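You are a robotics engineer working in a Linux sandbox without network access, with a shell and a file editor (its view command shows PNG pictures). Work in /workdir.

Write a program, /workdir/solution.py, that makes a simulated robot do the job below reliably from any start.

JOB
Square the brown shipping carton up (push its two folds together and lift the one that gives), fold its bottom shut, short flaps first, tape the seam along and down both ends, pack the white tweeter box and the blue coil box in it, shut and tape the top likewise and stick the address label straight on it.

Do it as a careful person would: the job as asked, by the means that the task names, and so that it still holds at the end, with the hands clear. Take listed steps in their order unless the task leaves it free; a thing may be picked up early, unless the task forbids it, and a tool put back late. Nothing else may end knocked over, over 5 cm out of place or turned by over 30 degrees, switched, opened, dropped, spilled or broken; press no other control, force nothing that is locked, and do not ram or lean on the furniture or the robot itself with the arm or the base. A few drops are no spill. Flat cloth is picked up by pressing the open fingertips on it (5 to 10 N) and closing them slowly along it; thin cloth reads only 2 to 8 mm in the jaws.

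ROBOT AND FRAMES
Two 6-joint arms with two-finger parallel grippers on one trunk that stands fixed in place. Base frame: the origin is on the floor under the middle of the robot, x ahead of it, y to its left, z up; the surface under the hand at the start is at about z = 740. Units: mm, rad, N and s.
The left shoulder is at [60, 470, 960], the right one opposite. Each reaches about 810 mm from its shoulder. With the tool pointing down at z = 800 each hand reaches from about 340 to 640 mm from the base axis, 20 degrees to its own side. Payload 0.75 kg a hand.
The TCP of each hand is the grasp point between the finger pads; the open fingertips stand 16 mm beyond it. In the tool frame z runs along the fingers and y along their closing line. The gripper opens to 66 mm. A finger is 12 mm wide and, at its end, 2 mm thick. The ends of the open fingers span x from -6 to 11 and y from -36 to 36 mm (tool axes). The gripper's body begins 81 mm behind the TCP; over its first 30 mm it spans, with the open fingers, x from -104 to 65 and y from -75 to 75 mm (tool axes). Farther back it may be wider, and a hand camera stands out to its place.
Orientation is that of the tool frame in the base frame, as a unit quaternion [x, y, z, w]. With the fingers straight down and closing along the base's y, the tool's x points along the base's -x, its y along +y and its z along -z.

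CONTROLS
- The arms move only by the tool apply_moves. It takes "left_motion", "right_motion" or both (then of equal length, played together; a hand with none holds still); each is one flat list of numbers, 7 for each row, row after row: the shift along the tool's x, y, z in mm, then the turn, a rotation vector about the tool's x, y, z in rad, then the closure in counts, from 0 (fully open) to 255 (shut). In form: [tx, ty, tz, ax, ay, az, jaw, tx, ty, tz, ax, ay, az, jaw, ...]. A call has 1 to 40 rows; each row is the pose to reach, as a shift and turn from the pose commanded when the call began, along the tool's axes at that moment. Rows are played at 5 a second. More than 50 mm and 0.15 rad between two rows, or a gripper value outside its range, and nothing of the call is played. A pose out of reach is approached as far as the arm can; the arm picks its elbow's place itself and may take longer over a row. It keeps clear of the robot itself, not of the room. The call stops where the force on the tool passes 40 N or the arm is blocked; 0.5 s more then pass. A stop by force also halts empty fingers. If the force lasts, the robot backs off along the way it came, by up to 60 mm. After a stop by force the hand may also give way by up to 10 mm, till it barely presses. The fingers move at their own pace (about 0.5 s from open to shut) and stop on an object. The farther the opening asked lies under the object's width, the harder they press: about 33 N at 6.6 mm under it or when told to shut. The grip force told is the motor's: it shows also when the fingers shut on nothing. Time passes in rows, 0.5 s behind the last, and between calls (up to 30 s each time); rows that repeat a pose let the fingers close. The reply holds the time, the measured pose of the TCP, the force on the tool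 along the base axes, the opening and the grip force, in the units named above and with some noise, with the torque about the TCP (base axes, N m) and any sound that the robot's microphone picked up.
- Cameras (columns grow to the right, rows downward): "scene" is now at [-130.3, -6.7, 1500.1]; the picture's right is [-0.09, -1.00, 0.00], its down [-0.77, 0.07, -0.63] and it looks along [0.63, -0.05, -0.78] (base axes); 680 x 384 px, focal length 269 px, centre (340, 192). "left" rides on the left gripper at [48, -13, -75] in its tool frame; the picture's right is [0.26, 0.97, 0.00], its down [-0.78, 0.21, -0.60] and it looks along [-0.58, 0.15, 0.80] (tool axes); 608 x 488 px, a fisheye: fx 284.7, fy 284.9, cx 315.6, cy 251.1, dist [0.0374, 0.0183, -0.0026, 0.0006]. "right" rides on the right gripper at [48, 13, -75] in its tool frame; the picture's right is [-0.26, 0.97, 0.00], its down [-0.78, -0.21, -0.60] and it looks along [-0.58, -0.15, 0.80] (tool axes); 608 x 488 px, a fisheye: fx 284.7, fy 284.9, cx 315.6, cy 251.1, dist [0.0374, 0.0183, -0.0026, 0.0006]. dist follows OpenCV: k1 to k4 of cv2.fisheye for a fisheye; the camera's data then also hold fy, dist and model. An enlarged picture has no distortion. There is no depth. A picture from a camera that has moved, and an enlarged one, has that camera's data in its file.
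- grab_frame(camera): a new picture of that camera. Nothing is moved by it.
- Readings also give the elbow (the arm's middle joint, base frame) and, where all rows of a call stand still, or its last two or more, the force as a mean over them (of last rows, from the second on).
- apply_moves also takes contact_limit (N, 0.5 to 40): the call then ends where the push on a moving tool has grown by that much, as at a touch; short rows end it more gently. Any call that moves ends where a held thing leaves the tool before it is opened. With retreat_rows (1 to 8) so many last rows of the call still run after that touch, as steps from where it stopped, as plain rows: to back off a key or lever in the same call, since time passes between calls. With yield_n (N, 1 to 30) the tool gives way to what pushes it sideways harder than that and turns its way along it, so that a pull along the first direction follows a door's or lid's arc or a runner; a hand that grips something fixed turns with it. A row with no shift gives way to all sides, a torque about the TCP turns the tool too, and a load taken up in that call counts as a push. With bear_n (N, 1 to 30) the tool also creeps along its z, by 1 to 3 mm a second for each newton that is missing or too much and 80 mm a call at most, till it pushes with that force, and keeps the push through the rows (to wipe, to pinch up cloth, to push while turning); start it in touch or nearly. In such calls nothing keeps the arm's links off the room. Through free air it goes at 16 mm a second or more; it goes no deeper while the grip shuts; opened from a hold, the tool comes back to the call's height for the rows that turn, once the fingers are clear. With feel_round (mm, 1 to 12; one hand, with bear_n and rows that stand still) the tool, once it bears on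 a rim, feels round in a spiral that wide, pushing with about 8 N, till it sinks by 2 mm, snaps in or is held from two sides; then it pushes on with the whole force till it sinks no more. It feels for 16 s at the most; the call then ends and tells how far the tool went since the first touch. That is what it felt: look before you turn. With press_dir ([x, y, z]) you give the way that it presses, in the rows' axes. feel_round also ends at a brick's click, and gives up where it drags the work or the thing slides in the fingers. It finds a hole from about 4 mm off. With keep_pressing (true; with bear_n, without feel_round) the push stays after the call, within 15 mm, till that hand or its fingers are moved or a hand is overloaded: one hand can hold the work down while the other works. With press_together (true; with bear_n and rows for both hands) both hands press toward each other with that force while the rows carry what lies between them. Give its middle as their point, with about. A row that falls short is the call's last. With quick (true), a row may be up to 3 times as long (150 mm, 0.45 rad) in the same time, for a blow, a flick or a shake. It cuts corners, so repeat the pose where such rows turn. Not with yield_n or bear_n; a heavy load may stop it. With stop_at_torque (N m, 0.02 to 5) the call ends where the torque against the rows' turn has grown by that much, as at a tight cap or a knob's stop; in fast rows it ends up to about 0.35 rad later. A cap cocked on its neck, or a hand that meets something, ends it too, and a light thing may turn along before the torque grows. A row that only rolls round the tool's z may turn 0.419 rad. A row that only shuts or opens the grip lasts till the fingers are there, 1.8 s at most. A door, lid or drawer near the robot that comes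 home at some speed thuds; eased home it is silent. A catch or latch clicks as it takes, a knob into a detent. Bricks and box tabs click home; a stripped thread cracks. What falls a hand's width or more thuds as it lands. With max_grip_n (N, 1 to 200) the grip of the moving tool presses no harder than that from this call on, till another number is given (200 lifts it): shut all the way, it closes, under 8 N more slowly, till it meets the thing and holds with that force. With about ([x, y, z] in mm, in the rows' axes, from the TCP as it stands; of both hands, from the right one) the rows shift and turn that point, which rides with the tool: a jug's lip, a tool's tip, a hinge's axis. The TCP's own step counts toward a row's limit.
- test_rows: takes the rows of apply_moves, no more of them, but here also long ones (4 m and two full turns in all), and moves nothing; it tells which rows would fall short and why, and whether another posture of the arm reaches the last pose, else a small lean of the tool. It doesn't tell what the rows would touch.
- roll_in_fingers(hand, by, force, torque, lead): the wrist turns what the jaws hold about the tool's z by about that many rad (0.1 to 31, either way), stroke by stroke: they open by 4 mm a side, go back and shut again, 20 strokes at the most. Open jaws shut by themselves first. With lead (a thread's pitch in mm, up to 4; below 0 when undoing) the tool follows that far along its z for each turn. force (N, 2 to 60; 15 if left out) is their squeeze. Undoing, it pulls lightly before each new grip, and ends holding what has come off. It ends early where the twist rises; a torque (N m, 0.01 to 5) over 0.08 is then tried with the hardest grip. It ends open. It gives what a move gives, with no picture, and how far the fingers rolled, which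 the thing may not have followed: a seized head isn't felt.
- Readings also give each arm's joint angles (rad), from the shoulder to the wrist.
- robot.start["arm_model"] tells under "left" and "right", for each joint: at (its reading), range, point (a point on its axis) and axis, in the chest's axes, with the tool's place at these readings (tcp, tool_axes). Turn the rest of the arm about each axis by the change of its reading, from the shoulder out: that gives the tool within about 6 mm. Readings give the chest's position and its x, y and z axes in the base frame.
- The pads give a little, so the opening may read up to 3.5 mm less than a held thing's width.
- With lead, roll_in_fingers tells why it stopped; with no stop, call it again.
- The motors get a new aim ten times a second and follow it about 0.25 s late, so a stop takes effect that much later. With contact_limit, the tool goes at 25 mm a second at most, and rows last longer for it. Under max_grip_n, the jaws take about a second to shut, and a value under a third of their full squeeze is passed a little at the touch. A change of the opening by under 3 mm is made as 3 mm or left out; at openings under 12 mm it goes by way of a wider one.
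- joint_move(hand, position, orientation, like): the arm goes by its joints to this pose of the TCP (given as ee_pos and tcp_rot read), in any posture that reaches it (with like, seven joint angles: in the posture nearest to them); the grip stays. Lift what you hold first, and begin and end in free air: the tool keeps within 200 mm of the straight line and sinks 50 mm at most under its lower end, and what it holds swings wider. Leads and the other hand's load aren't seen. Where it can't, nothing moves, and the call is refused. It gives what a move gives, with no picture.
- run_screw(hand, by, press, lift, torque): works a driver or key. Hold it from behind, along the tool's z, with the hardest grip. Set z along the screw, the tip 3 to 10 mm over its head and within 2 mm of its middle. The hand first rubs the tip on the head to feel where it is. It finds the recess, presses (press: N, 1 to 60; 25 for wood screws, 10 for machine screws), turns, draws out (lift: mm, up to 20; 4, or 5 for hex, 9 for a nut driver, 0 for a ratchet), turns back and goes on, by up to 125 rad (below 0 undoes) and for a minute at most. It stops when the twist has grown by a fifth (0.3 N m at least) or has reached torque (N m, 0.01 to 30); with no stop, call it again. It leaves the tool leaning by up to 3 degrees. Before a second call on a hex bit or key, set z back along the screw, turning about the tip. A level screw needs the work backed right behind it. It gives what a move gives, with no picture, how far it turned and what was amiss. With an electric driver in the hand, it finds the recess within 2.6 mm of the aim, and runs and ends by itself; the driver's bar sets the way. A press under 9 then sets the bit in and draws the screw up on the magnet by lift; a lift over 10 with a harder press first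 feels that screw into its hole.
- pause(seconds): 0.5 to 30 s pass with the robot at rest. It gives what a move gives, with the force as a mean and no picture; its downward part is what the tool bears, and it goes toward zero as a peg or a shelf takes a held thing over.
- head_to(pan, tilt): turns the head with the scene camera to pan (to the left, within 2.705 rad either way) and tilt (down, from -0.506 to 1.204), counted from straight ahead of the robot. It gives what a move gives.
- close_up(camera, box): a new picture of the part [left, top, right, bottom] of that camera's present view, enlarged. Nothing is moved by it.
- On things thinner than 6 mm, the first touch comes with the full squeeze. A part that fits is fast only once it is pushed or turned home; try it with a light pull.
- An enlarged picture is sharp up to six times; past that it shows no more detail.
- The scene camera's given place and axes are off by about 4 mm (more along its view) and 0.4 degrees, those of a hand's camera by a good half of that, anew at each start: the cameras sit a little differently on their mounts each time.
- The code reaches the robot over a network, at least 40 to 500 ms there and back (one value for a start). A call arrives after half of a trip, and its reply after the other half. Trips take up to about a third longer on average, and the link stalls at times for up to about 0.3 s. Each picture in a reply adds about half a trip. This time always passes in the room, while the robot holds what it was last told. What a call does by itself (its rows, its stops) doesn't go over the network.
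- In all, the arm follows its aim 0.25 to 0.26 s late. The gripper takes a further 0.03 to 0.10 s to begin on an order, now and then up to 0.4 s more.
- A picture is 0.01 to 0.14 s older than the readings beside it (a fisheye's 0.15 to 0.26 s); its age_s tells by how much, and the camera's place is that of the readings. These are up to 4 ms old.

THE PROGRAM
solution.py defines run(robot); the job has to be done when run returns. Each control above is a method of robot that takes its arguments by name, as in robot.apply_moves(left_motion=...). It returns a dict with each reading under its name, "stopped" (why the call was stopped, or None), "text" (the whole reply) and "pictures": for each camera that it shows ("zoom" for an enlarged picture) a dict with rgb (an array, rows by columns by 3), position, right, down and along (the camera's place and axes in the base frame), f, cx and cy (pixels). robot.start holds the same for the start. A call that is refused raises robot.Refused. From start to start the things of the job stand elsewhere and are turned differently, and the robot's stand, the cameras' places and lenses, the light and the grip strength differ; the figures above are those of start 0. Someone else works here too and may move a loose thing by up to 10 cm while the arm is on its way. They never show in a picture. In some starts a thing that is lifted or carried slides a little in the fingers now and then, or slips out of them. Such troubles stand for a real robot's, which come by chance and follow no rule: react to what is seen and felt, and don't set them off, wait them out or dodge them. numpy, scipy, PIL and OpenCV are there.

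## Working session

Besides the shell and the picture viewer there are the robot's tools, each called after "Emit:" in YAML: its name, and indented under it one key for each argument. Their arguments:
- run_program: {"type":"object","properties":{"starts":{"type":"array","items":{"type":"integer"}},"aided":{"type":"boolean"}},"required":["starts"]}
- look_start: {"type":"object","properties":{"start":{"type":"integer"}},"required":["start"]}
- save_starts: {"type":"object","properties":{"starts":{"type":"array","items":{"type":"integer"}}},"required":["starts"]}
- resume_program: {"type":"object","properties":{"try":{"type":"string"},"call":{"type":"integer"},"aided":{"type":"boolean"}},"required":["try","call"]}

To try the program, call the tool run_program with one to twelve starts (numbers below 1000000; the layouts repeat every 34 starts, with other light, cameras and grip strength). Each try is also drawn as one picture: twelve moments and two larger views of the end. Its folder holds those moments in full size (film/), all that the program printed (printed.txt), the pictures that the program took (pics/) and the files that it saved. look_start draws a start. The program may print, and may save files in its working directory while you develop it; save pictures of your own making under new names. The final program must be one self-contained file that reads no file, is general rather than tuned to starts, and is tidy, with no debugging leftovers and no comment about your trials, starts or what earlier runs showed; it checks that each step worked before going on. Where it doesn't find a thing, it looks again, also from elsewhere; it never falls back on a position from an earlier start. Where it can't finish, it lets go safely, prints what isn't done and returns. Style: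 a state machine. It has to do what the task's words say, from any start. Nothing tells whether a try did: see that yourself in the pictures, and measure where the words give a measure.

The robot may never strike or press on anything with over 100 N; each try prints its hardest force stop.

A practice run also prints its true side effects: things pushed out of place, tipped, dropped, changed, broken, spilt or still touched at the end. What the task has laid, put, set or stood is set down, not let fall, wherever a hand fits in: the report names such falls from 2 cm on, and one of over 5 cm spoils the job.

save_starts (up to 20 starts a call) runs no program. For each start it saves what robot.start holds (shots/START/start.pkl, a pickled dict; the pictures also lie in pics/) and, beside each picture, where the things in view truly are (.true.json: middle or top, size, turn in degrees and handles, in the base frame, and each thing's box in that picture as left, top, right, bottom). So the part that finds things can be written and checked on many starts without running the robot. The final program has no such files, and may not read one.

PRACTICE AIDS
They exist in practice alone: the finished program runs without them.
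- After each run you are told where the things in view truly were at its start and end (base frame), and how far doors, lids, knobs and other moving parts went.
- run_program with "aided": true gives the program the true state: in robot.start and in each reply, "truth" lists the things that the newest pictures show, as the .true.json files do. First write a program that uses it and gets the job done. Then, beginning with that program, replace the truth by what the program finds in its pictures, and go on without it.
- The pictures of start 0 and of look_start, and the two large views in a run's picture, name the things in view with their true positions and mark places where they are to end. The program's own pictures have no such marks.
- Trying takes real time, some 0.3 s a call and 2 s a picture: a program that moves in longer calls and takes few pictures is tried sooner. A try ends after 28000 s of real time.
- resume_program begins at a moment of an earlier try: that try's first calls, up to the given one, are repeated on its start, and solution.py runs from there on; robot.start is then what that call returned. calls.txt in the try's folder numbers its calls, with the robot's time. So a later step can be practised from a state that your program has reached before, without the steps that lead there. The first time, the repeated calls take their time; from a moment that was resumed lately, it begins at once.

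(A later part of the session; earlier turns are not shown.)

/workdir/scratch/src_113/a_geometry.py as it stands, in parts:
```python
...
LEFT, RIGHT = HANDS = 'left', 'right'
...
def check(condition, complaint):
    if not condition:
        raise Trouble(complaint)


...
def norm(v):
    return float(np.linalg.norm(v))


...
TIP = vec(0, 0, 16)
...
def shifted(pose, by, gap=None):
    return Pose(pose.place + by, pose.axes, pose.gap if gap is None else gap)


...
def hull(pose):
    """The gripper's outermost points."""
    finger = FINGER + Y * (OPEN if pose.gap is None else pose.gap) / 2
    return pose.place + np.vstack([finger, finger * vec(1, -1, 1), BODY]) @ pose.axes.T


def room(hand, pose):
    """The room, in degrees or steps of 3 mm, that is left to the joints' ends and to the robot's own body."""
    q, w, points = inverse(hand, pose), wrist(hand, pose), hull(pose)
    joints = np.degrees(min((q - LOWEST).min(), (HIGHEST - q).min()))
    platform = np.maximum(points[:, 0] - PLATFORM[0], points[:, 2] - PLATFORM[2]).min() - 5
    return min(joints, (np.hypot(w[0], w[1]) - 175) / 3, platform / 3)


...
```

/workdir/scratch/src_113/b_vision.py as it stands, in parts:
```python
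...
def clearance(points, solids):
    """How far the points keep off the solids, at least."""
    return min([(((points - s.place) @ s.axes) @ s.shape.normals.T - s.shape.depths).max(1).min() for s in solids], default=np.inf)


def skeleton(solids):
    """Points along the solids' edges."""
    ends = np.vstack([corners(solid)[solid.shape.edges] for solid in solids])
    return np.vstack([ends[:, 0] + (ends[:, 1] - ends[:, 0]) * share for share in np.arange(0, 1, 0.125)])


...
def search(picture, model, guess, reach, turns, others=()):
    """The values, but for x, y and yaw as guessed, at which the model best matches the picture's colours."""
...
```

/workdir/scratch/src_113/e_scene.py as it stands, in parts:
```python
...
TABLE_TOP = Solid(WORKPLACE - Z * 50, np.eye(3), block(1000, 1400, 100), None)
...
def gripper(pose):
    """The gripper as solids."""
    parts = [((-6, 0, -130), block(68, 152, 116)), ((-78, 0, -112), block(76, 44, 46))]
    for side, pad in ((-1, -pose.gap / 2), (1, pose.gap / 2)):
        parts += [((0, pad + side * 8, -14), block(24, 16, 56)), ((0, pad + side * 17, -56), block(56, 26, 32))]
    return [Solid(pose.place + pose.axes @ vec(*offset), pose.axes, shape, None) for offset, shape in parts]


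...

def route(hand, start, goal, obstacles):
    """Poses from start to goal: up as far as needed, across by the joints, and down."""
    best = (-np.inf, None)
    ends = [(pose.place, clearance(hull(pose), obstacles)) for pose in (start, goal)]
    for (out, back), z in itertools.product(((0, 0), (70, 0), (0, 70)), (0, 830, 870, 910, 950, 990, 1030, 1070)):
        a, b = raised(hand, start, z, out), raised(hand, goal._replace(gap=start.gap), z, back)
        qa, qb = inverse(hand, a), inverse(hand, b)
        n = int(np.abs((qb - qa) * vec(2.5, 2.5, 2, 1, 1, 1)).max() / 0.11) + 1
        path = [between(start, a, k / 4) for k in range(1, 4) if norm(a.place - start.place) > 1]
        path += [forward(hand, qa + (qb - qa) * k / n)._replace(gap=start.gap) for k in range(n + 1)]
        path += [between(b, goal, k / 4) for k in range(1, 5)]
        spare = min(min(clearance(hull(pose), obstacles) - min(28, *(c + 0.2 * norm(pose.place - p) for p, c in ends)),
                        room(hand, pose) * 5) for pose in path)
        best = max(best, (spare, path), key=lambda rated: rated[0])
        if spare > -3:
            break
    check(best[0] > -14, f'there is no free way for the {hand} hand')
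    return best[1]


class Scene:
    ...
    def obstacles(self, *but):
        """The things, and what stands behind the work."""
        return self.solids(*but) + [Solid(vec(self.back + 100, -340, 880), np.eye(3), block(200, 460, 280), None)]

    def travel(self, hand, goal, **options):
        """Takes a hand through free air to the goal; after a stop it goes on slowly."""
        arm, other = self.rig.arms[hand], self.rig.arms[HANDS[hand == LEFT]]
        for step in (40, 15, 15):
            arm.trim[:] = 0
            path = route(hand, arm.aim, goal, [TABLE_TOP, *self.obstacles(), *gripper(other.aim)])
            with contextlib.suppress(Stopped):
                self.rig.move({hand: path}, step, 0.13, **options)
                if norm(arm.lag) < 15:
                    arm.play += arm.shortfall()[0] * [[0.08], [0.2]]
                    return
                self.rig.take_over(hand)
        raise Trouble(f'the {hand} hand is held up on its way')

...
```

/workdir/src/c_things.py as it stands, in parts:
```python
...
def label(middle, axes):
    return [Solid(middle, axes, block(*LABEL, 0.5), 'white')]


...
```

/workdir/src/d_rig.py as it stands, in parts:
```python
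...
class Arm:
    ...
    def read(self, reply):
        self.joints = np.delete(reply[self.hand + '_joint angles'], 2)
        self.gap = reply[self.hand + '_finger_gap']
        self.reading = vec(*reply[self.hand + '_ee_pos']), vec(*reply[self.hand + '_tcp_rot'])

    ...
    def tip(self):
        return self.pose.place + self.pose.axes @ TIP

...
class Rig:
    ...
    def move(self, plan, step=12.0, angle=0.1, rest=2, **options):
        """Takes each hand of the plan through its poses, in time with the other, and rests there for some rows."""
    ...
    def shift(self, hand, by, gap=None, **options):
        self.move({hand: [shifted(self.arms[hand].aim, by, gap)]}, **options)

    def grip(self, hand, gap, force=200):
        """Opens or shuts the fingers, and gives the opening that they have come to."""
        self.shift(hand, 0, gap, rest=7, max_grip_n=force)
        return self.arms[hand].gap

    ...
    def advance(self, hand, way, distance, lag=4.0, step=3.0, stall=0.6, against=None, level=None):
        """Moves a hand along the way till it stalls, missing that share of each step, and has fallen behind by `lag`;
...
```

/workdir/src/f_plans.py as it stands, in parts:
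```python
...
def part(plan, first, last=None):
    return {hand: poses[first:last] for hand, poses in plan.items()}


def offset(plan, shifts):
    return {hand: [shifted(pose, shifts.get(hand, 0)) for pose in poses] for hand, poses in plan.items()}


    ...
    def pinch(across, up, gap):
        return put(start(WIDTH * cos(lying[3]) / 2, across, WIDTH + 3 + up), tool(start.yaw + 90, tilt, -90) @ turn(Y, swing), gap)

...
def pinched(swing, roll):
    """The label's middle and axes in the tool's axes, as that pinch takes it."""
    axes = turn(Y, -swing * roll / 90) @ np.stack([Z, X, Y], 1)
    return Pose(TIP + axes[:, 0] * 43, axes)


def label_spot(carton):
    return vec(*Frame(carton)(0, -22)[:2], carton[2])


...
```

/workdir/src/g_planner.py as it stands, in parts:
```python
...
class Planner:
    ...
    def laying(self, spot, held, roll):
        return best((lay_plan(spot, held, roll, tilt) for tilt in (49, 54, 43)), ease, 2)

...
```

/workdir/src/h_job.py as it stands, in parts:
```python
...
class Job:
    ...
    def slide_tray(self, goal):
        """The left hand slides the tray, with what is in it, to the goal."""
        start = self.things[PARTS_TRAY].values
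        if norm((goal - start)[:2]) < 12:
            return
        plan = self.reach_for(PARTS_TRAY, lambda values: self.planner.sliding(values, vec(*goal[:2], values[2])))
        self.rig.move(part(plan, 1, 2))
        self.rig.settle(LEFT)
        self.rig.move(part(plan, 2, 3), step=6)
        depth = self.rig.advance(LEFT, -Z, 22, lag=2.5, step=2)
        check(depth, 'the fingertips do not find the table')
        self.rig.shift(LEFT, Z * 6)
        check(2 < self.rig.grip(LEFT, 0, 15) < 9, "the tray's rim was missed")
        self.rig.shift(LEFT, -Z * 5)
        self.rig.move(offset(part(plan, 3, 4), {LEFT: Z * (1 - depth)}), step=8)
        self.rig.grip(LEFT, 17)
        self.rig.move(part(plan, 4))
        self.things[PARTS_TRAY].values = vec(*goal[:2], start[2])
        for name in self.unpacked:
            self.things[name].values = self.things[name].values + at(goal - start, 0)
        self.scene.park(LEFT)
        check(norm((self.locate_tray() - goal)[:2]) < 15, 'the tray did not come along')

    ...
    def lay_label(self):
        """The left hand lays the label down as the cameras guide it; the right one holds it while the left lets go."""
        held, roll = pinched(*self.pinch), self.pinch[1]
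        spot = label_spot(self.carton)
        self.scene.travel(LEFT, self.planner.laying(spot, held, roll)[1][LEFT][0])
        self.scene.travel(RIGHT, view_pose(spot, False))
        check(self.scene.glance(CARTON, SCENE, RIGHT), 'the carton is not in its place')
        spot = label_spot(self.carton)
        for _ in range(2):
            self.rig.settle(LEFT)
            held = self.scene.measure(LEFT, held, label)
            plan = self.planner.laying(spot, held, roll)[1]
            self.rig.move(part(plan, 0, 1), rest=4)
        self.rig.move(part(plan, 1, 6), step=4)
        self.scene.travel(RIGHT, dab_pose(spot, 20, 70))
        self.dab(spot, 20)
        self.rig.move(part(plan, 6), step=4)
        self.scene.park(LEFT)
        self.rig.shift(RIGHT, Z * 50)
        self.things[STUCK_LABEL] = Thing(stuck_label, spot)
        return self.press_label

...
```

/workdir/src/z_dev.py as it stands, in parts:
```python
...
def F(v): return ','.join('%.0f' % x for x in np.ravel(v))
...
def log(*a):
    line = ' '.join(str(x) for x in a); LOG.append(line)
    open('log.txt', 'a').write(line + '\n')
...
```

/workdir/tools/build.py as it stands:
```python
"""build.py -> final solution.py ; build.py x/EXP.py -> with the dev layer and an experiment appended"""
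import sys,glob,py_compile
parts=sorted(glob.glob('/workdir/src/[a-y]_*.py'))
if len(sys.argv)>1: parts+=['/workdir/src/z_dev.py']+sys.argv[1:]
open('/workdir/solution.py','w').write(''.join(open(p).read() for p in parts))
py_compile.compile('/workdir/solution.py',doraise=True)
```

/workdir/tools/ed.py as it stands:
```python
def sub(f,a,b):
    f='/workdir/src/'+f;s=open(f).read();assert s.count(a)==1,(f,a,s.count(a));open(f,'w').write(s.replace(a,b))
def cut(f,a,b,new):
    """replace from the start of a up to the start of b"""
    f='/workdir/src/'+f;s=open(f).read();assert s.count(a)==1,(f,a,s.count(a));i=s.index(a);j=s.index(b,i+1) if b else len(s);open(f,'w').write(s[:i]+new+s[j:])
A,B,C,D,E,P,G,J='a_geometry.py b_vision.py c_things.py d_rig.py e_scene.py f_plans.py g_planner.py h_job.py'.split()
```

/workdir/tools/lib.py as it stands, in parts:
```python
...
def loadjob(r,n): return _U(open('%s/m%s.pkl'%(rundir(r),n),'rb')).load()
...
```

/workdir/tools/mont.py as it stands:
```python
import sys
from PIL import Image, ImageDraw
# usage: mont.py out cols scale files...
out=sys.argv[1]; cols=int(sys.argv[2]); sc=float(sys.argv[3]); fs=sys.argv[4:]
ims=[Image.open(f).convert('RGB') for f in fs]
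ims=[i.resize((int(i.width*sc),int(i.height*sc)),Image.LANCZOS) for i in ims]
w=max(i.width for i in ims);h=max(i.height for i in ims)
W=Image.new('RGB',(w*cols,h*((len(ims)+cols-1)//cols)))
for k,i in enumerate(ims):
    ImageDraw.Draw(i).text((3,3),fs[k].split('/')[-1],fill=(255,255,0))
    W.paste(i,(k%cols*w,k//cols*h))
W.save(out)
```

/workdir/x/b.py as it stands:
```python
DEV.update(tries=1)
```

```bash
cd /workdir; sed -n '/STATE make_room/,/STATE lay_out/p;/STATE pack2 468/,/STATE pack2 532/p;/STATE fold_short2/,/STATE fold_long2/p' runs/119_start86/log.txt | cut -c1-130 | head -90; grep -h -A2 "adv.* l 3[0-9][0-9],-\?[0-9]*,74" runs/119_start{69,70,76,79,80}/log.txt | head -0
```

```text
STATE make_room 61 t=0
  see 62 tray 311,-43,90 0.97/71 
  see 63 white 311,3,88 1.00/42 
  see 64 blue 312,-88,-88 1.00/44 
  see 65 tray 311,-43,89 0.91/68 
  m 66 l 313,49,833 lag 1,1,3 g17 F-6,9,2
  see 68 tray 311,-43,90 0.98/115 
  m 69 l 312,46,768 lag 1,-2,3 g17 F0,0,5
  m 70 l 312,47,765 lag 0,-1,0 g17 F-1,3,4
  m 71 l 311,48,752 lag -0,0,-0 g17 F1,-1,4
  adv 77 12 l 311,47,743 lag -1,-1,3 F-1,5,10
  m 78 l 310,49,743 lag -2,1,-3 g17 F3,-4,-6
  m 79 l 309,49,745 lag -2,1,-1 g6 F3,-4,0
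  m 80 l 310,48,745 lag -2,0,4 g6 F-4,9,12
  m 81 l 311,169,746 lag -0,-8,5 g6 F8,-13,0
  m 82 l 311,172,744 lag -0,-4,3 g17 F5,-6,-6
  m 83 l 309,176,831 lag -2,-1,1 g17 F-1,1,-9
  m 84 l 242,231,1025 lag 2,1,1 g17 F1,0,-8
  see 85 tray 312,76,89 0.69/45 
  see 86 white 312,120,88 1.00/42 
  see 87 blue 310,31,-89 1.00/44 
STATE lay_out 87 t=0
STATE pack2 468 t=0
  see 469 carton 342,-294,-89,1,-1,3,-13 1.00/211 lw=91 C 265,-295,792 y91 t90 I 342,-294,748
  see 470 tray 311,76,89 0.76/56 
  see 471 white 312,120,88 1.00/42 
  see 472 blue 310,31,-89 1.00/44 
  see 473 tray 311,76,89 0.77/57 
  m 474 l 315,165,830 lag 1,-2,0 g17 F3,-1,5
  see 476 tray 310,76,89 0.87/106 
  m 477 l 312,168,765 lag -0,0,-0 g17 F-1,4,5
  m 478 l 313,165,753 lag 1,-2,1 g17 F2,-2,5
  adv 485 14 l 312,165,743 lag -1,-2,4 F-5,8,19
  m 486 l 311,166,743 lag -1,-2,-1 g17 F7,-4,-1
  m 487 l 312,166,744 lag 0,-1,0 g10 F5,-1,-0
  m 488 l 311,166,744 lag -1,-0,-0 g22 F-0,1,3
  m 489 l 311,174,800 lag -2,-3,-3 g22 F6,-8,-8
STATE pack2 489 t=1171
  see 490 carton 342,-294,-89,1,-1,3,-13 1.00/210 lw=91 rb=90 rw=91 C 265,-295,792 y91 t90 I 342,-294,748
  see 491 tray 311,76,89 0.79/56 
  see 492 white 312,119,89 1.00/42 
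  see 493 blue 310,31,-89 1.00/44 
  see 494 tray 311,76,89 0.75/54 
  m 495 l 312,167,827 lag -0,0,-3 g17 F-1,1,-8
  see 497 tray 310,76,89 0.83/95 
  m 498 l 312,164,766 lag -0,-3,1 g17 F3,-2,6
  m 499 l 311,165,765 lag -1,-2,0 g17 F2,-2,4
  m 500 l 313,166,765 lag 1,-1,-0 g17 F2,-0,6
  m 501 l 313,167,752 lag 0,-0,0 g17 F2,-3,5
  adv 507 12 l 311,167,743 lag -1,-0,3 F-5,5,14
  m 508 l 312,167,743 lag -0,0,-3 g17 F2,-3,-5
  m 509 l 311,168,744 lag -1,0,-2 g6 F1,-1,0
  m 510 l 311,167,744 lag -1,0,3 g6 F-3,6,14
  m 511 l 316,126,745 lag 5,4,4 g6 F-9,19,12
  m 512 l 314,123,744 lag 2,1,3 g17 F-5,9,7
  m 513 l 312,124,828 lag 0,2,-2 g17 F-1,2,-8
  m 514 l 240,231,1022 lag 0,1,-2 g17 F2,-2,-6
  see 515 tray 317,34,89 0.96/73 
  see 516 white 317,77,89 1.00/42 
  see 517 blue 317,-10,-89 1.00/54 
  see 518 white 317,77,89 1.00/42 
  m 520 r 323,77,854 lag 5,0,6 g66 F-9,-24,1
  see 522 white 317,77,89 1.00/75 
  m 523 r 322,79,810 lag 4,2,5 g66 F0,4,5
  m 524 r 320,76,802 lag 2,-1,-3 g66 F3,8,4
  m 525 r 317,76,806 lag -0,-0,1 g66 F9,30,-5
  m 526 r 319,78,776 lag 1,1,3 g66 F-3,-9,5
  m 527 r 319,78,775 lag 1,1,2 g55 F-4,-11,4
  m 529 r 360,-290,795 lag -2,3,3 g55 F1,2,5
  m 530 r 362,-291,774 lag -0,3,5 g55 F-2,0,13
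  m 531 r 360,-291,771 lag -2,2,2 g66 F-2,0,5
  m 532 r 360,-290,980 lag -2,3,2 g66 F1,1,-9
STATE pack2 532 t=1254
STATE fold_short2 550 t=1292
  see 551 carton 337,-293,-88,1,-1,2,-13 1.00/186 bb=90 bt=-10 bw=89 fb=90 lb=90 lw=91 rb=90 rw=91 C 259,-296,792 y92 t90 I 336,-2
  see 552 tray 318,35,89 0.88/67 
  see 553 tray 318,35,89 0.92/70 
  m 554 l 319,125,831 lag -0,-1,1 g17 F1,-2,6
  see 556 tray 317,34,89 0.99/130 
  m 557 l 317,124,765 lag -1,-1,0 g17 F2,-0,5
  m 558 l 317,125,752 lag -1,-1,-0 g17 F0,2,6
  adv 564 12 l 317,124,744 lag -1,-1,4 F-6,8,14
  m 565 l 316,126,743 lag -2,0,-3 g17 F-2,1,-4
  m 566 l 316,125,744 lag -2,-1,-2 g6 F-1,-0,-1
  m 567 l 317,123,745 lag -1,-2,4 g6 F-1,1,14
  m 568 l 317,175,738 lag -1,-2,-3 g4 F8,-9,-1
  m 569 l 318,176,740 lag 0,-1,-1 g17 F6,-4,-4
  m 570 l 317,178,828 lag -1,0,-2 g17 F-2,2,-10
  m 571 l 239,231,1023 lag -1,1,-1 g17 F1,-0,-8
  see 572 tray 319,83,89 0.75/54 
```

```bash
cd /workdir/tools; python3 - <<'E'
from ed import *
cut(J, '''        depth = self.rig.advance(LEFT, -Z, 22, lag=2.5, step=2)''', '''        self.rig.move(offset(part(plan, 3, 4)''', '''        if self.arms[LEFT].tip[1] > self.scene.left - 5:        # beyond the table's edge a push would tip the tray
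            depth, eased = 8, 0
            self.rig.shift(LEFT, -Z * depth, step=2)
        else:
            depth, eased = self.rig.advance(LEFT, -Z, 22, lag=2.5, step=2), 5
        check(depth, 'the fingertips do not find the table')
        self.rig.shift(LEFT, Z * (eased + 1))
        check(2 < self.rig.grip(LEFT, 0, 15) < 9, "the tray's rim was missed")
        self.rig.shift(LEFT, -Z * eased)
''')
E
cd ..; sed -n '/STATE take_label/,$p' runs/119_start96/log.txt | head -50 | cut -c1-170; cat runs/119_start96/printed.txt | tail -8; ls runs/119_start96/film runs/119_start96/pics | tail -32; sed -n '796,803p' runs/119_start96/calls.txt
```

```text
STATE take_label2 782 t=0
  m 783 l 240,230,1024 lag -0,0,-0 g60 F5,-8,0
  m 784 r 299,-739,1041 lag -1,0,-3 g66 F-6,9,-7
  see 785 label  498,77,18 1.00/46 
  see 786 carton 351,-187,-95 0.93/92 lt=90 lw=88 C 430,-194,792 y-95 t90 I 354,-187,748
  see 787 label  498,77,18 1.00/46 
  m 789 l 438,57,905 lag -0,-1,0 g30 F-7,16,3
  see 791 label  499,76,18 0.98/44 
  m 792 l 438,55,831 lag 3,-1,4 g30 F-0,0,4
  m 793 l 436,54,827 lag 1,-2,0 g30 F-1,4,5
  m 794 l 435,54,827 lag 0,-2,-0 g30 F8,-15,-9
  m 795 l 434,58,825 lag -1,2,-2 g30 F8,-19,-7
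  m 796 l 457,63,815 lag -0,-0,0 g30 F-9,16,5
  m 797 l 458,62,821 lag 0,-2,6 g3 F-12,12,10
  m 798 l 428,54,954 lag -1,-1,-1 g0 F1,1,-8
STATE lay_label2 798 t=1877
  m 800 l 332,-171,945 lag 1,-1,-1 g1 F-9,14,0
  m 801 r 310,-400,920 lag 0,-1,1 g66 F8,2,0
  see 803 carton 397,-192,-64 0.09/21 bb=90 bt=90 bw=92 fb=90 ft=90 lb=90 lt=90 lw=88 rt=90 rw=88 C 416,-112,821 y-10 t89 I 391,-186,779
STATE lay_label2 803 t=0
  m 804 l 333,-171,945 lag 3,-1,-1 g1 F-5,8,-0
  m 805 r 309,-399,920 lag -0,-0,1 g66 F6,2,-1
  see 807 carton 392,-196,-67 0.07/17 bb=90 bt=90 bw=92 fb=90 ft=90 lb=90 lt=90 lw=88 C 416,-112,820 y-10 t89 I 390,-186,779
STATE lay_label2 807 t=0
  m 808 l 333,-171,944 lag 2,-1,-2 g1 F3,-4,2
  m 809 r 309,-399,920 lag -1,-0,0 g66 F5,1,0
  see 811 carton 396,-192,-64 0.08/20 bb=90 bt=90 bw=92 fb=90 ft=90 lb=90 lt=90 lw=88 C 415,-112,820 y-10 t89 I 390,-186,778
STATE lay_label2 811 t=0
  m 812 l 333,-170,943 lag 2,-0,-4 g1 F9,-10,2
  m 813 r 308,-399,920 lag -1,-0,1 g66 F-1,-1,-3
  see 815 carton 393,-192,-67 0.08/20 bb=90 bt=90 bw=92 fb=90 ft=90 lb=90 lt=90 lw=88 C 415,-112,820 y-10 t89 I 390,-186,778
STATE lay_label2 815 t=0
  m 816 l 331,-169,939 lag 1,1,-7 g1 F9,-14,2
  m 817 r 309,-399,921 lag -1,0,1 g66 F-4,-2,-1
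  see 819 carton 395,-193,-65 0.07/17 bb=90 bt=90 bw=92 fb=90 ft=90 lb=90 lt=90 lw=88 C 414,-112,819 y-10 t89 I 390,-186,777
survey 0 | make_room 61 | lay_out 89 | push_open 130 | raise_fold 161 | overbend 163 | stand_up 175 | fold_short 200 | fold_long 214 | hold_flaps 233 | take_gun 254 | tape 267 | check_tape 289 | hold_flaps 292 | take_gun 372 | tape 385 | check_tape 407 | lay_over 410 | stand_up2 435 | pack2 462 | pack2 506 | fold_short2 524 | fold_long2 582 | hold_flaps2 602 | take_gun2 627 | tape2 640 | check_tape2 662 | hold_flaps2 665 | take_gun2 744 | tape2 757 | check_tape2 779 | take_label2 782 | lay_label2 798 | lay_label: the carton is not in its place
lay_label2 803 | lay_label: the carton is not in its place
lay_label2 807 | lay_label: the carton is not in its place
lay_label2 811 | lay_label: the carton is not in its place
lay_label2 815 | lay_label: the carton is not in its place
calls 819
842_right.json
842_right.png
846_zoom.json
846_zoom.png
847_zoom.json
847_zoom.png
848_zoom.json
848_zoom.png
851_zoom.json
851_zoom.png
852_left.json
852_left.png
863_zoom.json
863_zoom.png
864_right.json
864_right.png
867_zoom.json
867_zoom.png
868_right.json
868_right.png
871_zoom.json
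871_zoom.png
872_right.json
872_right.png
875_zoom.json
875_zoom.png
876_right.json
876_right.png
879_zoom.json
879_zoom.png
880_right.json
880_right.png
796 1867.2 s apply_moves
797 1869.8 s apply_moves
798 1877.2 s apply_moves
799 1886.0 s apply_moves
800 1893.5 s apply_moves
801 1900.5 s apply_moves
802 1900.8 s close_up
803 1901.2 s grab_frame
```

```bash
cd /workdir; ls runs/119_start96/pics/*.png | tail -22 | head -12; python3 tools/mont.py scratch/m.png 2 1 $(ls runs/119_start96/pics/*.png | tail -13 | head -5) runs/119_start96/film/$(ls runs/119_start96/film | tail -1)
```

```text
runs/119_start96/pics/826_right.png
runs/119_start96/pics/829_zoom.png
runs/119_start96/pics/830_right.png
runs/119_start96/pics/832_zoom.png
runs/119_start96/pics/833_right.png
runs/119_start96/pics/840_zoom.png
runs/119_start96/pics/842_right.png
runs/119_start96/pics/846_zoom.png
runs/119_start96/pics/847_zoom.png
runs/119_start96/pics/848_zoom.png
runs/119_start96/pics/851_zoom.png
runs/119_start96/pics/852_left.png
```

View /workdir/scratch/m.png

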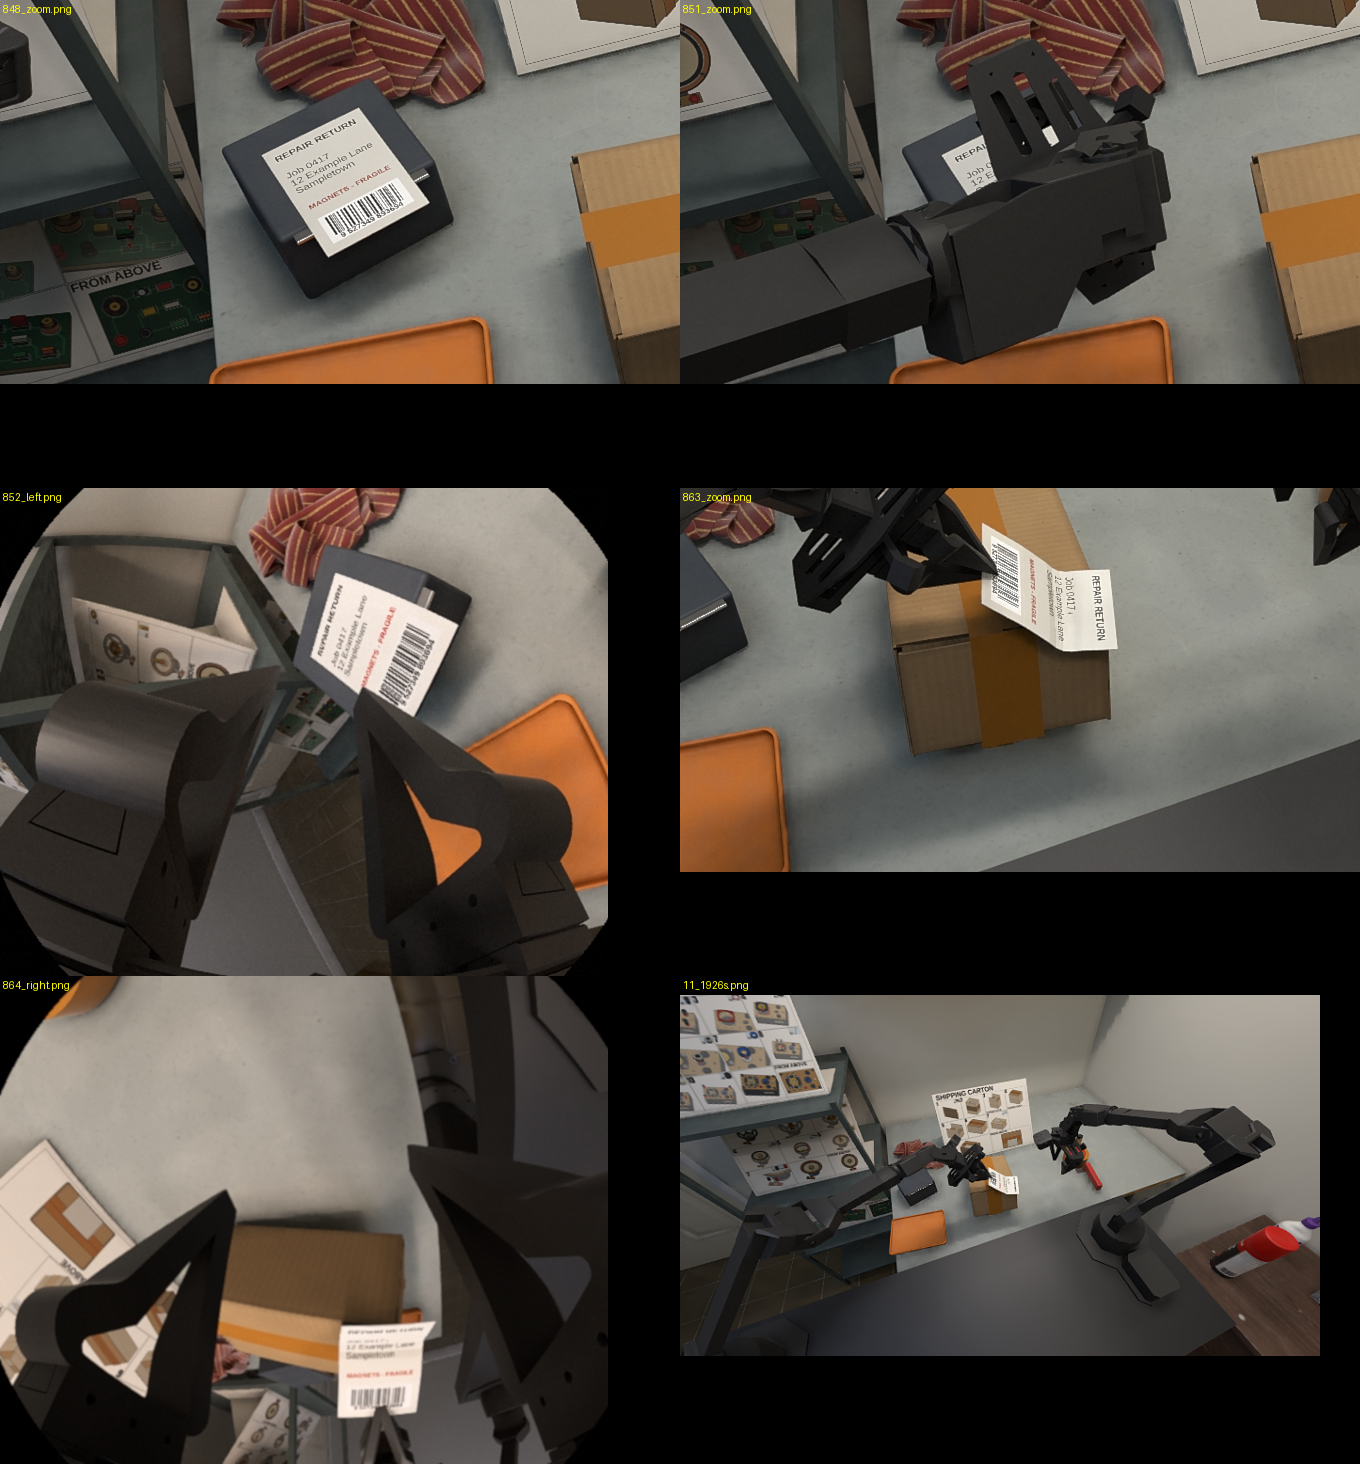

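```bash
cd /workdir; cat tools/lib.py | head -40; grep -n "^def hull" -A12 src/a_geometry.py;  grep -n "^def clearance" -A14 src/a_geometry.py; python3 tools/build.py x/b.py; cat > scratch/lab1.py <<'E'
import sys; sys.path.insert(0,'/workdir/tools')
from lib import *
import glob,re
for r in sorted(glob.glob('/workdir/runs/11[29]_*')):
    m=re.search(r'STATE lay_label2 (\d+)',open(r+'/log.txt').read())
    if not m: continue
    j=loadjob(r[14:]+'/m'+m[1]) if 0 else loadjob(r[14:],int(m[1]))
    held=pinched(*j.pinch); spot=label_spot(j.carton); goal=j.planner.laying(spot,held,j.pinch[1])[1][LEFT][0]
    path=route(LEFT,j.arms[LEFT].aim,goal,[TABLE_TOP,*j.scene.obstacles(),*gripper(j.arms[RIGHT].aim)])
    c=[clearance(skeleton(label(p.place+p.axes@held.place,p.axes@held.axes)),j.scene.obstacles()) for p in path]
    print(r[14:],j.pinch,'min %.0f'%min(c),'ends %.0f %.0f'%(c[0],c[-1]))
E
python3 scratch/lab1.py
```

```text
"""dev helper: from lib import * gives the program's names plus drawing aids"""
import glob as _g,pickle,json,time,sys,os
for _f in sorted(_g.glob('/workdir/src/[a-y]_*.py')): exec(compile(open(_f).read(),_f,'exec'),globals())
np.set_printoptions(precision=1,suppress=True,linewidth=200)
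def loadpic(f):
    c=json.load(open(f.replace('.png','.json')))
    for k in ('position','right','down','along'): c[k]=np.array(c[k])
    c['rgb']=cv2.imread(f)[:,:,::-1].copy();c['maps']={};return c
def draw(pic,solids,col=(0,255,0),im=None):
    if im is None: im=np.ascontiguousarray(pic['rgb'][:,:,::-1]).copy()
    for p in outline(pic,solids,(),3).pixels: im[int(p[1]),int(p[0])]=col
    return im
def wire(pic,solids,col=(0,255,0),im=None):
    if im is None: im=np.ascontiguousarray(pic['rgb'][:,:,::-1]).copy()
    for s in solids:
        c=corners(s)
        for a,b in s.shape.edges:
            P=project(pic,np.linspace(c[a],c[b],6))
            if np.abs(P).max()<5000: cv2.polylines(im,[(P*16-8).astype(np.int32)],False,col,1,cv2.LINE_AA,4)
    return im
def mont(ims,cols,scale=1,out='/workdir/scratch/m.png'):
    H=max(i.shape[0] for i in ims);W=max(i.shape[1] for i in ims);rows=-(-len(ims)//cols);M=np.zeros((rows*H,cols*W,3),np.uint8)
    for k,i in enumerate(ims): M[k//cols*H:k//cols*H+i.shape[0],k%cols*W:k%cols*W+i.shape[1]]=i
    cv2.imwrite(out,cv2.resize(M,None,fx=scale,fy=scale,interpolation=cv2.INTER_AREA))
def truth_of(s):
    T={}
    for c in ('scene','left','right'):
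        for t in json.load(open(f'/workdir/shots/{s}/pics/000_{c}.true.json'))['things']: T[t['name'].replace('brown shipping carton','C').strip()]=t
    return T
def hits(pic,solids,others=(),reach=4,k=2,crop=True,pad=25):
    """contour points: green = edge found within 2px, red = not, blue = hidden"""
    L=outline(pic,solids,others,5);off,good,hid=edges_near(pic,L,reach)
    im=cv2.resize(np.ascontiguousarray(pic['rgb'][:,:,::-1]),None,fx=k,fy=k,interpolation=cv2.INTER_CUBIC)
    for p,n,o,g,h in zip(L.pixels,L.normals,off,good,hid):
        cv2.circle(im,tuple((p*k).astype(int)),1,(0,255,0) if g and abs(o)<2 else (0,255,255) if g else (255,0,0) if h else (0,0,255),-1)
    if crop and len(L.pixels):
        a=np.maximum(L.pixels.min(0)-pad,0).astype(int)*k;b=(L.pixels.max(0)+pad).astype(int)*k;im=im[a[1]:b[1],a[0]:b[0]]
    return im
def truevals(T):
    V={}
190:def hull(pose):
191-    """The gripper's outermost points."""
192-    finger = FINGER + Y * (OPEN if pose.gap is None else pose.gap) / 2
193-    return pose.place + np.vstack([finger, finger * vec(1, -1, 1), BODY]) @ pose.axes.T
194-
195-
196-def room(hand, pose):
197-    """The room, in degrees or steps of 3 mm, that is left to the joints' ends and to the robot's own body."""
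198-    q, w, points = inverse(hand, pose), wrist(hand, pose), hull(pose)
199-    joints = np.degrees(min((q - LOWEST).min(), (HIGHEST - q).min()))
200-    platform = np.maximum(points[:, 0] - PLATFORM[0], points[:, 2] - PLATFORM[2]).min() - 5
201-    return min(joints, (np.hypot(w[0], w[1]) - 175) / 3, platform / 3)
202-
112_start34 (10, 90) min -2 ends 63 32
112_start40 (10, 90) min -2 ends 68 32
112_start43 (10, 90) min -2 ends 79 32
112_start54 (0, 90) min -2 ends 63 25
112_start55 (-10, 90) min -1 ends 68 32
112_start60 (10, 90) min -1 ends 59 32
112_start63 (0, 90) min -2 ends 67 25
112_start64 (10, 90) min -2 ends 59 32
112_start67 (0, 90) min -2 ends 63 25
119_start69 (10, 90) min -2 ends 79 32
119_start70 (0, 90) min -1 ends 46 32
119_start76 (10, 90) min -2 ends 68 32
119_start79 (-10, -90) min -2 ends 53 32
119_start80 (0, -90) min -2 ends 80 32
119_start81 (-10, 90) min -2 ends 68 32
119_start86 (0, 90) min -2 ends 47 32
119_start92 (-10, 90) min -2 ends 59 32
119_start93 (-10, 90) min -2 ends 68 32
119_start96 (0, -90) min -1 ends 82 32
119_start99 (0, -90) min -2 ends 60 32
```

```bash
cd /workdir; cat >> scratch/lab1.py <<'E'
    if r[-2:] in ('96','69','70'):
        for p,k in zip(path,c):
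            s=skeleton(label(p.place+p.axes@held.place,p.axes@held.axes)); print('   ',F(p.place),'low',F(s[s[:,2].argmin()]),'%.0f'%k)
E
python3 scratch/lab1.py | grep -A22 "start96\|start69" | head -50; grep -n "def clearance" -A12 src/*.py; grep -n "def skeleton" -A8 src/*.py
```

```text
119_start69 (10, 90) min -2 ends 79 32
    402,67,964 low 497,101,894 79
    398,61,955 low 491,93,881 65
    394,54,947 low 484,83,868 53
    390,46,940 low 477,72,856 41
    385,38,933 low 451,-14,845 30
    381,29,927 low 439,-25,835 20
    376,20,921 low 426,-37,826 11
    371,10,917 low 413,-49,819 10
    366,0,913 low 438,5,813 20
    361,-10,910 low 430,-10,808 7
    357,-20,908 low 422,-26,804 -1
    352,-31,907 low 415,-43,801 -0
    348,-42,906 low 407,-60,800 -1
    344,-52,907 low 400,-77,800 -2
    341,-63,908 low 394,-94,801 -1
    337,-74,910 low 388,-111,804 -1
    334,-85,913 low 382,-129,808 -0
    332,-95,916 low 377,-146,813 1
    330,-106,920 low 373,-163,820 -1
    328,-116,925 low 369,-179,827 2
    327,-126,930 low 366,-195,836 -2
    326,-135,936 low 363,-211,846 -2
--
119_start96 (0, -90) min -1 ends 82 32
    417,50,964 low 496,116,897 82
    414,47,956 low 488,109,881 66
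    411,43,949 low 479,101,865 50
    408,38,942 low 469,92,851 36
    404,34,936 low 460,82,838 22
    401,29,930 low 450,71,826 10
    397,24,924 low 440,59,815 3
    393,18,919 low 431,46,805 4
    389,12,914 low 421,32,797 3
    385,6,910 low 412,18,791 9
    381,0,906 low 403,3,786 16
    377,-6,903 low 395,-12,782 22
    373,-13,900 low 387,-27,779 23
    369,-20,898 low 380,-42,778 28
    365,-27,897 low 374,-58,778 17
    362,-34,896 low 368,-73,780 1
    358,-41,895 low 363,-88,782 0
    354,-49,895 low 407,-43,785 1
    351,-56,896 low 397,-52,782 -1
    348,-64,897 low 386,-62,780 -0
    345,-71,898 low 375,-73,779 1
    342,-78,900 low 364,-84,780 -0
src/b_vision.py:107:def clearance(points, solids):
src/b_vision.py-108-    """How far the points keep off the solids, at least."""
src/b_vision.py-109-    return min([(((points - s.place) @ s.axes) @ s.shape.normals.T - s.shape.depths).max(1).min() for s in solids], default=np.inf)
src/b_vision.py-110-
src/b_vision.py-111-
src/b_vision.py-112-def skeleton(solids):
src/b_vision.py-113-    """Points along the solids' edges."""
src/b_vision.py-114-    ends = np.vstack([corners(solid)[solid.shape.edges] for solid in solids])
src/b_vision.py-115-    return np.vstack([ends[:, 0] + (ends[:, 1] - ends[:, 0]) * share for share in np.arange(0, 1, 0.125)])
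src/b_vision.py-116-
src/b_vision.py-117-
src/b_vision.py-118-def carried(solids, owners, points):
src/b_vision.py-119-    """Points given in their owners' axes, in the base frame."""
src/b_vision.py:112:def skeleton(solids):
src/b_vision.py-113-    """Points along the solids' edges."""
src/b_vision.py-114-    ends = np.vstack([corners(solid)[solid.shape.edges] for solid in solids])
src/b_vision.py-115-    return np.vstack([ends[:, 0] + (ends[:, 1] - ends[:, 0]) * share for share in np.arange(0, 1, 0.125)])
src/b_vision.py-116-
src/b_vision.py-117-
src/b_vision.py-118-def carried(solids, owners, points):
src/b_vision.py-119-    """Points given in their owners' axes, in the base frame."""
src/b_vision.py-120-    places, axes = np.array([s.place for s in solids]), np.array([s.axes for s in solids])
```

```bash
cd /workdir/tools; python3 - <<'E'
from ed import *
cut(E, '''def route(hand, start, goal, obstacles):''', '''    for (out, back), z in''', '''def route(hand, start, goal, obstacles, load):
    """Poses from start to goal: up as far as needed, across by the joints, and down. The load: points in the tool's axes."""
    def clear(pose):
        return clearance(np.vstack([hull(pose), pose.place + load @ pose.axes.T]), obstacles)

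    best, ends = (-np.inf, None), [(pose.place, clear(pose)) for pose in (start, goal)]
''')
sub(E, '''        spare = min(min(clearance(hull(pose), obstacles) - min(28, *(c + 0.2 * norm(pose.place - p) for p, c in ends)),
                        room(hand, pose) * 5) for pose in path)
''', '''        spare = min(min(clear(pose) - min(28, *(c + 0.2 * norm(pose.place - p) for p, c in ends)), room(hand, pose) * 5)
                    for pose in path)
''')
sub(E, 'def travel(self, hand, goal, **options):', 'def travel(self, hand, goal, load=TIP, **options):')
sub(E, '*gripper(other.aim)])', '*gripper(other.aim)], load)')
sub(J, '''self.scene.travel(LEFT, self.planner.laying(spot, held, roll)[1][LEFT][0])''', '''self.scene.travel(LEFT, shifted(self.planner.laying(spot, held, roll)[1][LEFT][0], Z * 10), skeleton(label(*held[:2])))''')
E
cd ..; sed -i 's/\*gripper(j.arms\[RIGHT\].aim)\])/*gripper(j.arms[RIGHT].aim)],skeleton(label(*held[:2])))/; s/\[1\]\[LEFT\]\[0\]$/[1][LEFT][0]; goal=shifted(goal,Z*10)/' scratch/lab1.py; python3 scratch/lab1.py 2>&1 | grep -v "^   "
```

```text
112_start34 (10, 90) min 42 ends 73 42
112_start40 (10, 90) min 42 ends 87 42
112_start43 (10, 90) min 29 ends 86 42
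112_start54 (0, 90) min 35 ends 72 35
112_start55 (-10, 90) min 42 ends 87 42
112_start60 (10, 90) min 42 ends 71 42
112_start63 (0, 90) min 35 ends 77 35
112_start64 (10, 90) min 42 ends 70 42
112_start67 (0, 90) min 35 ends 72 35
119_start69 (10, 90) min 42 ends 101 42
119_start70 (0, 90) min 42 ends 46 42
119_start76 (10, 90) min 42 ends 83 42
119_start79 (-10, -90) min 42 ends 57 42
119_start80 (0, -90) min 33 ends 99 42
119_start81 (-10, 90) min 42 ends 86 42
119_start86 (0, 90) min 42 ends 58 42
119_start92 (-10, 90) min 42 ends 78 42
119_start93 (-10, 90) min 29 ends 77 42
119_start96 (0, -90) min 25 ends 104 42
119_start99 (0, -90) min 42 ends 69 42
```

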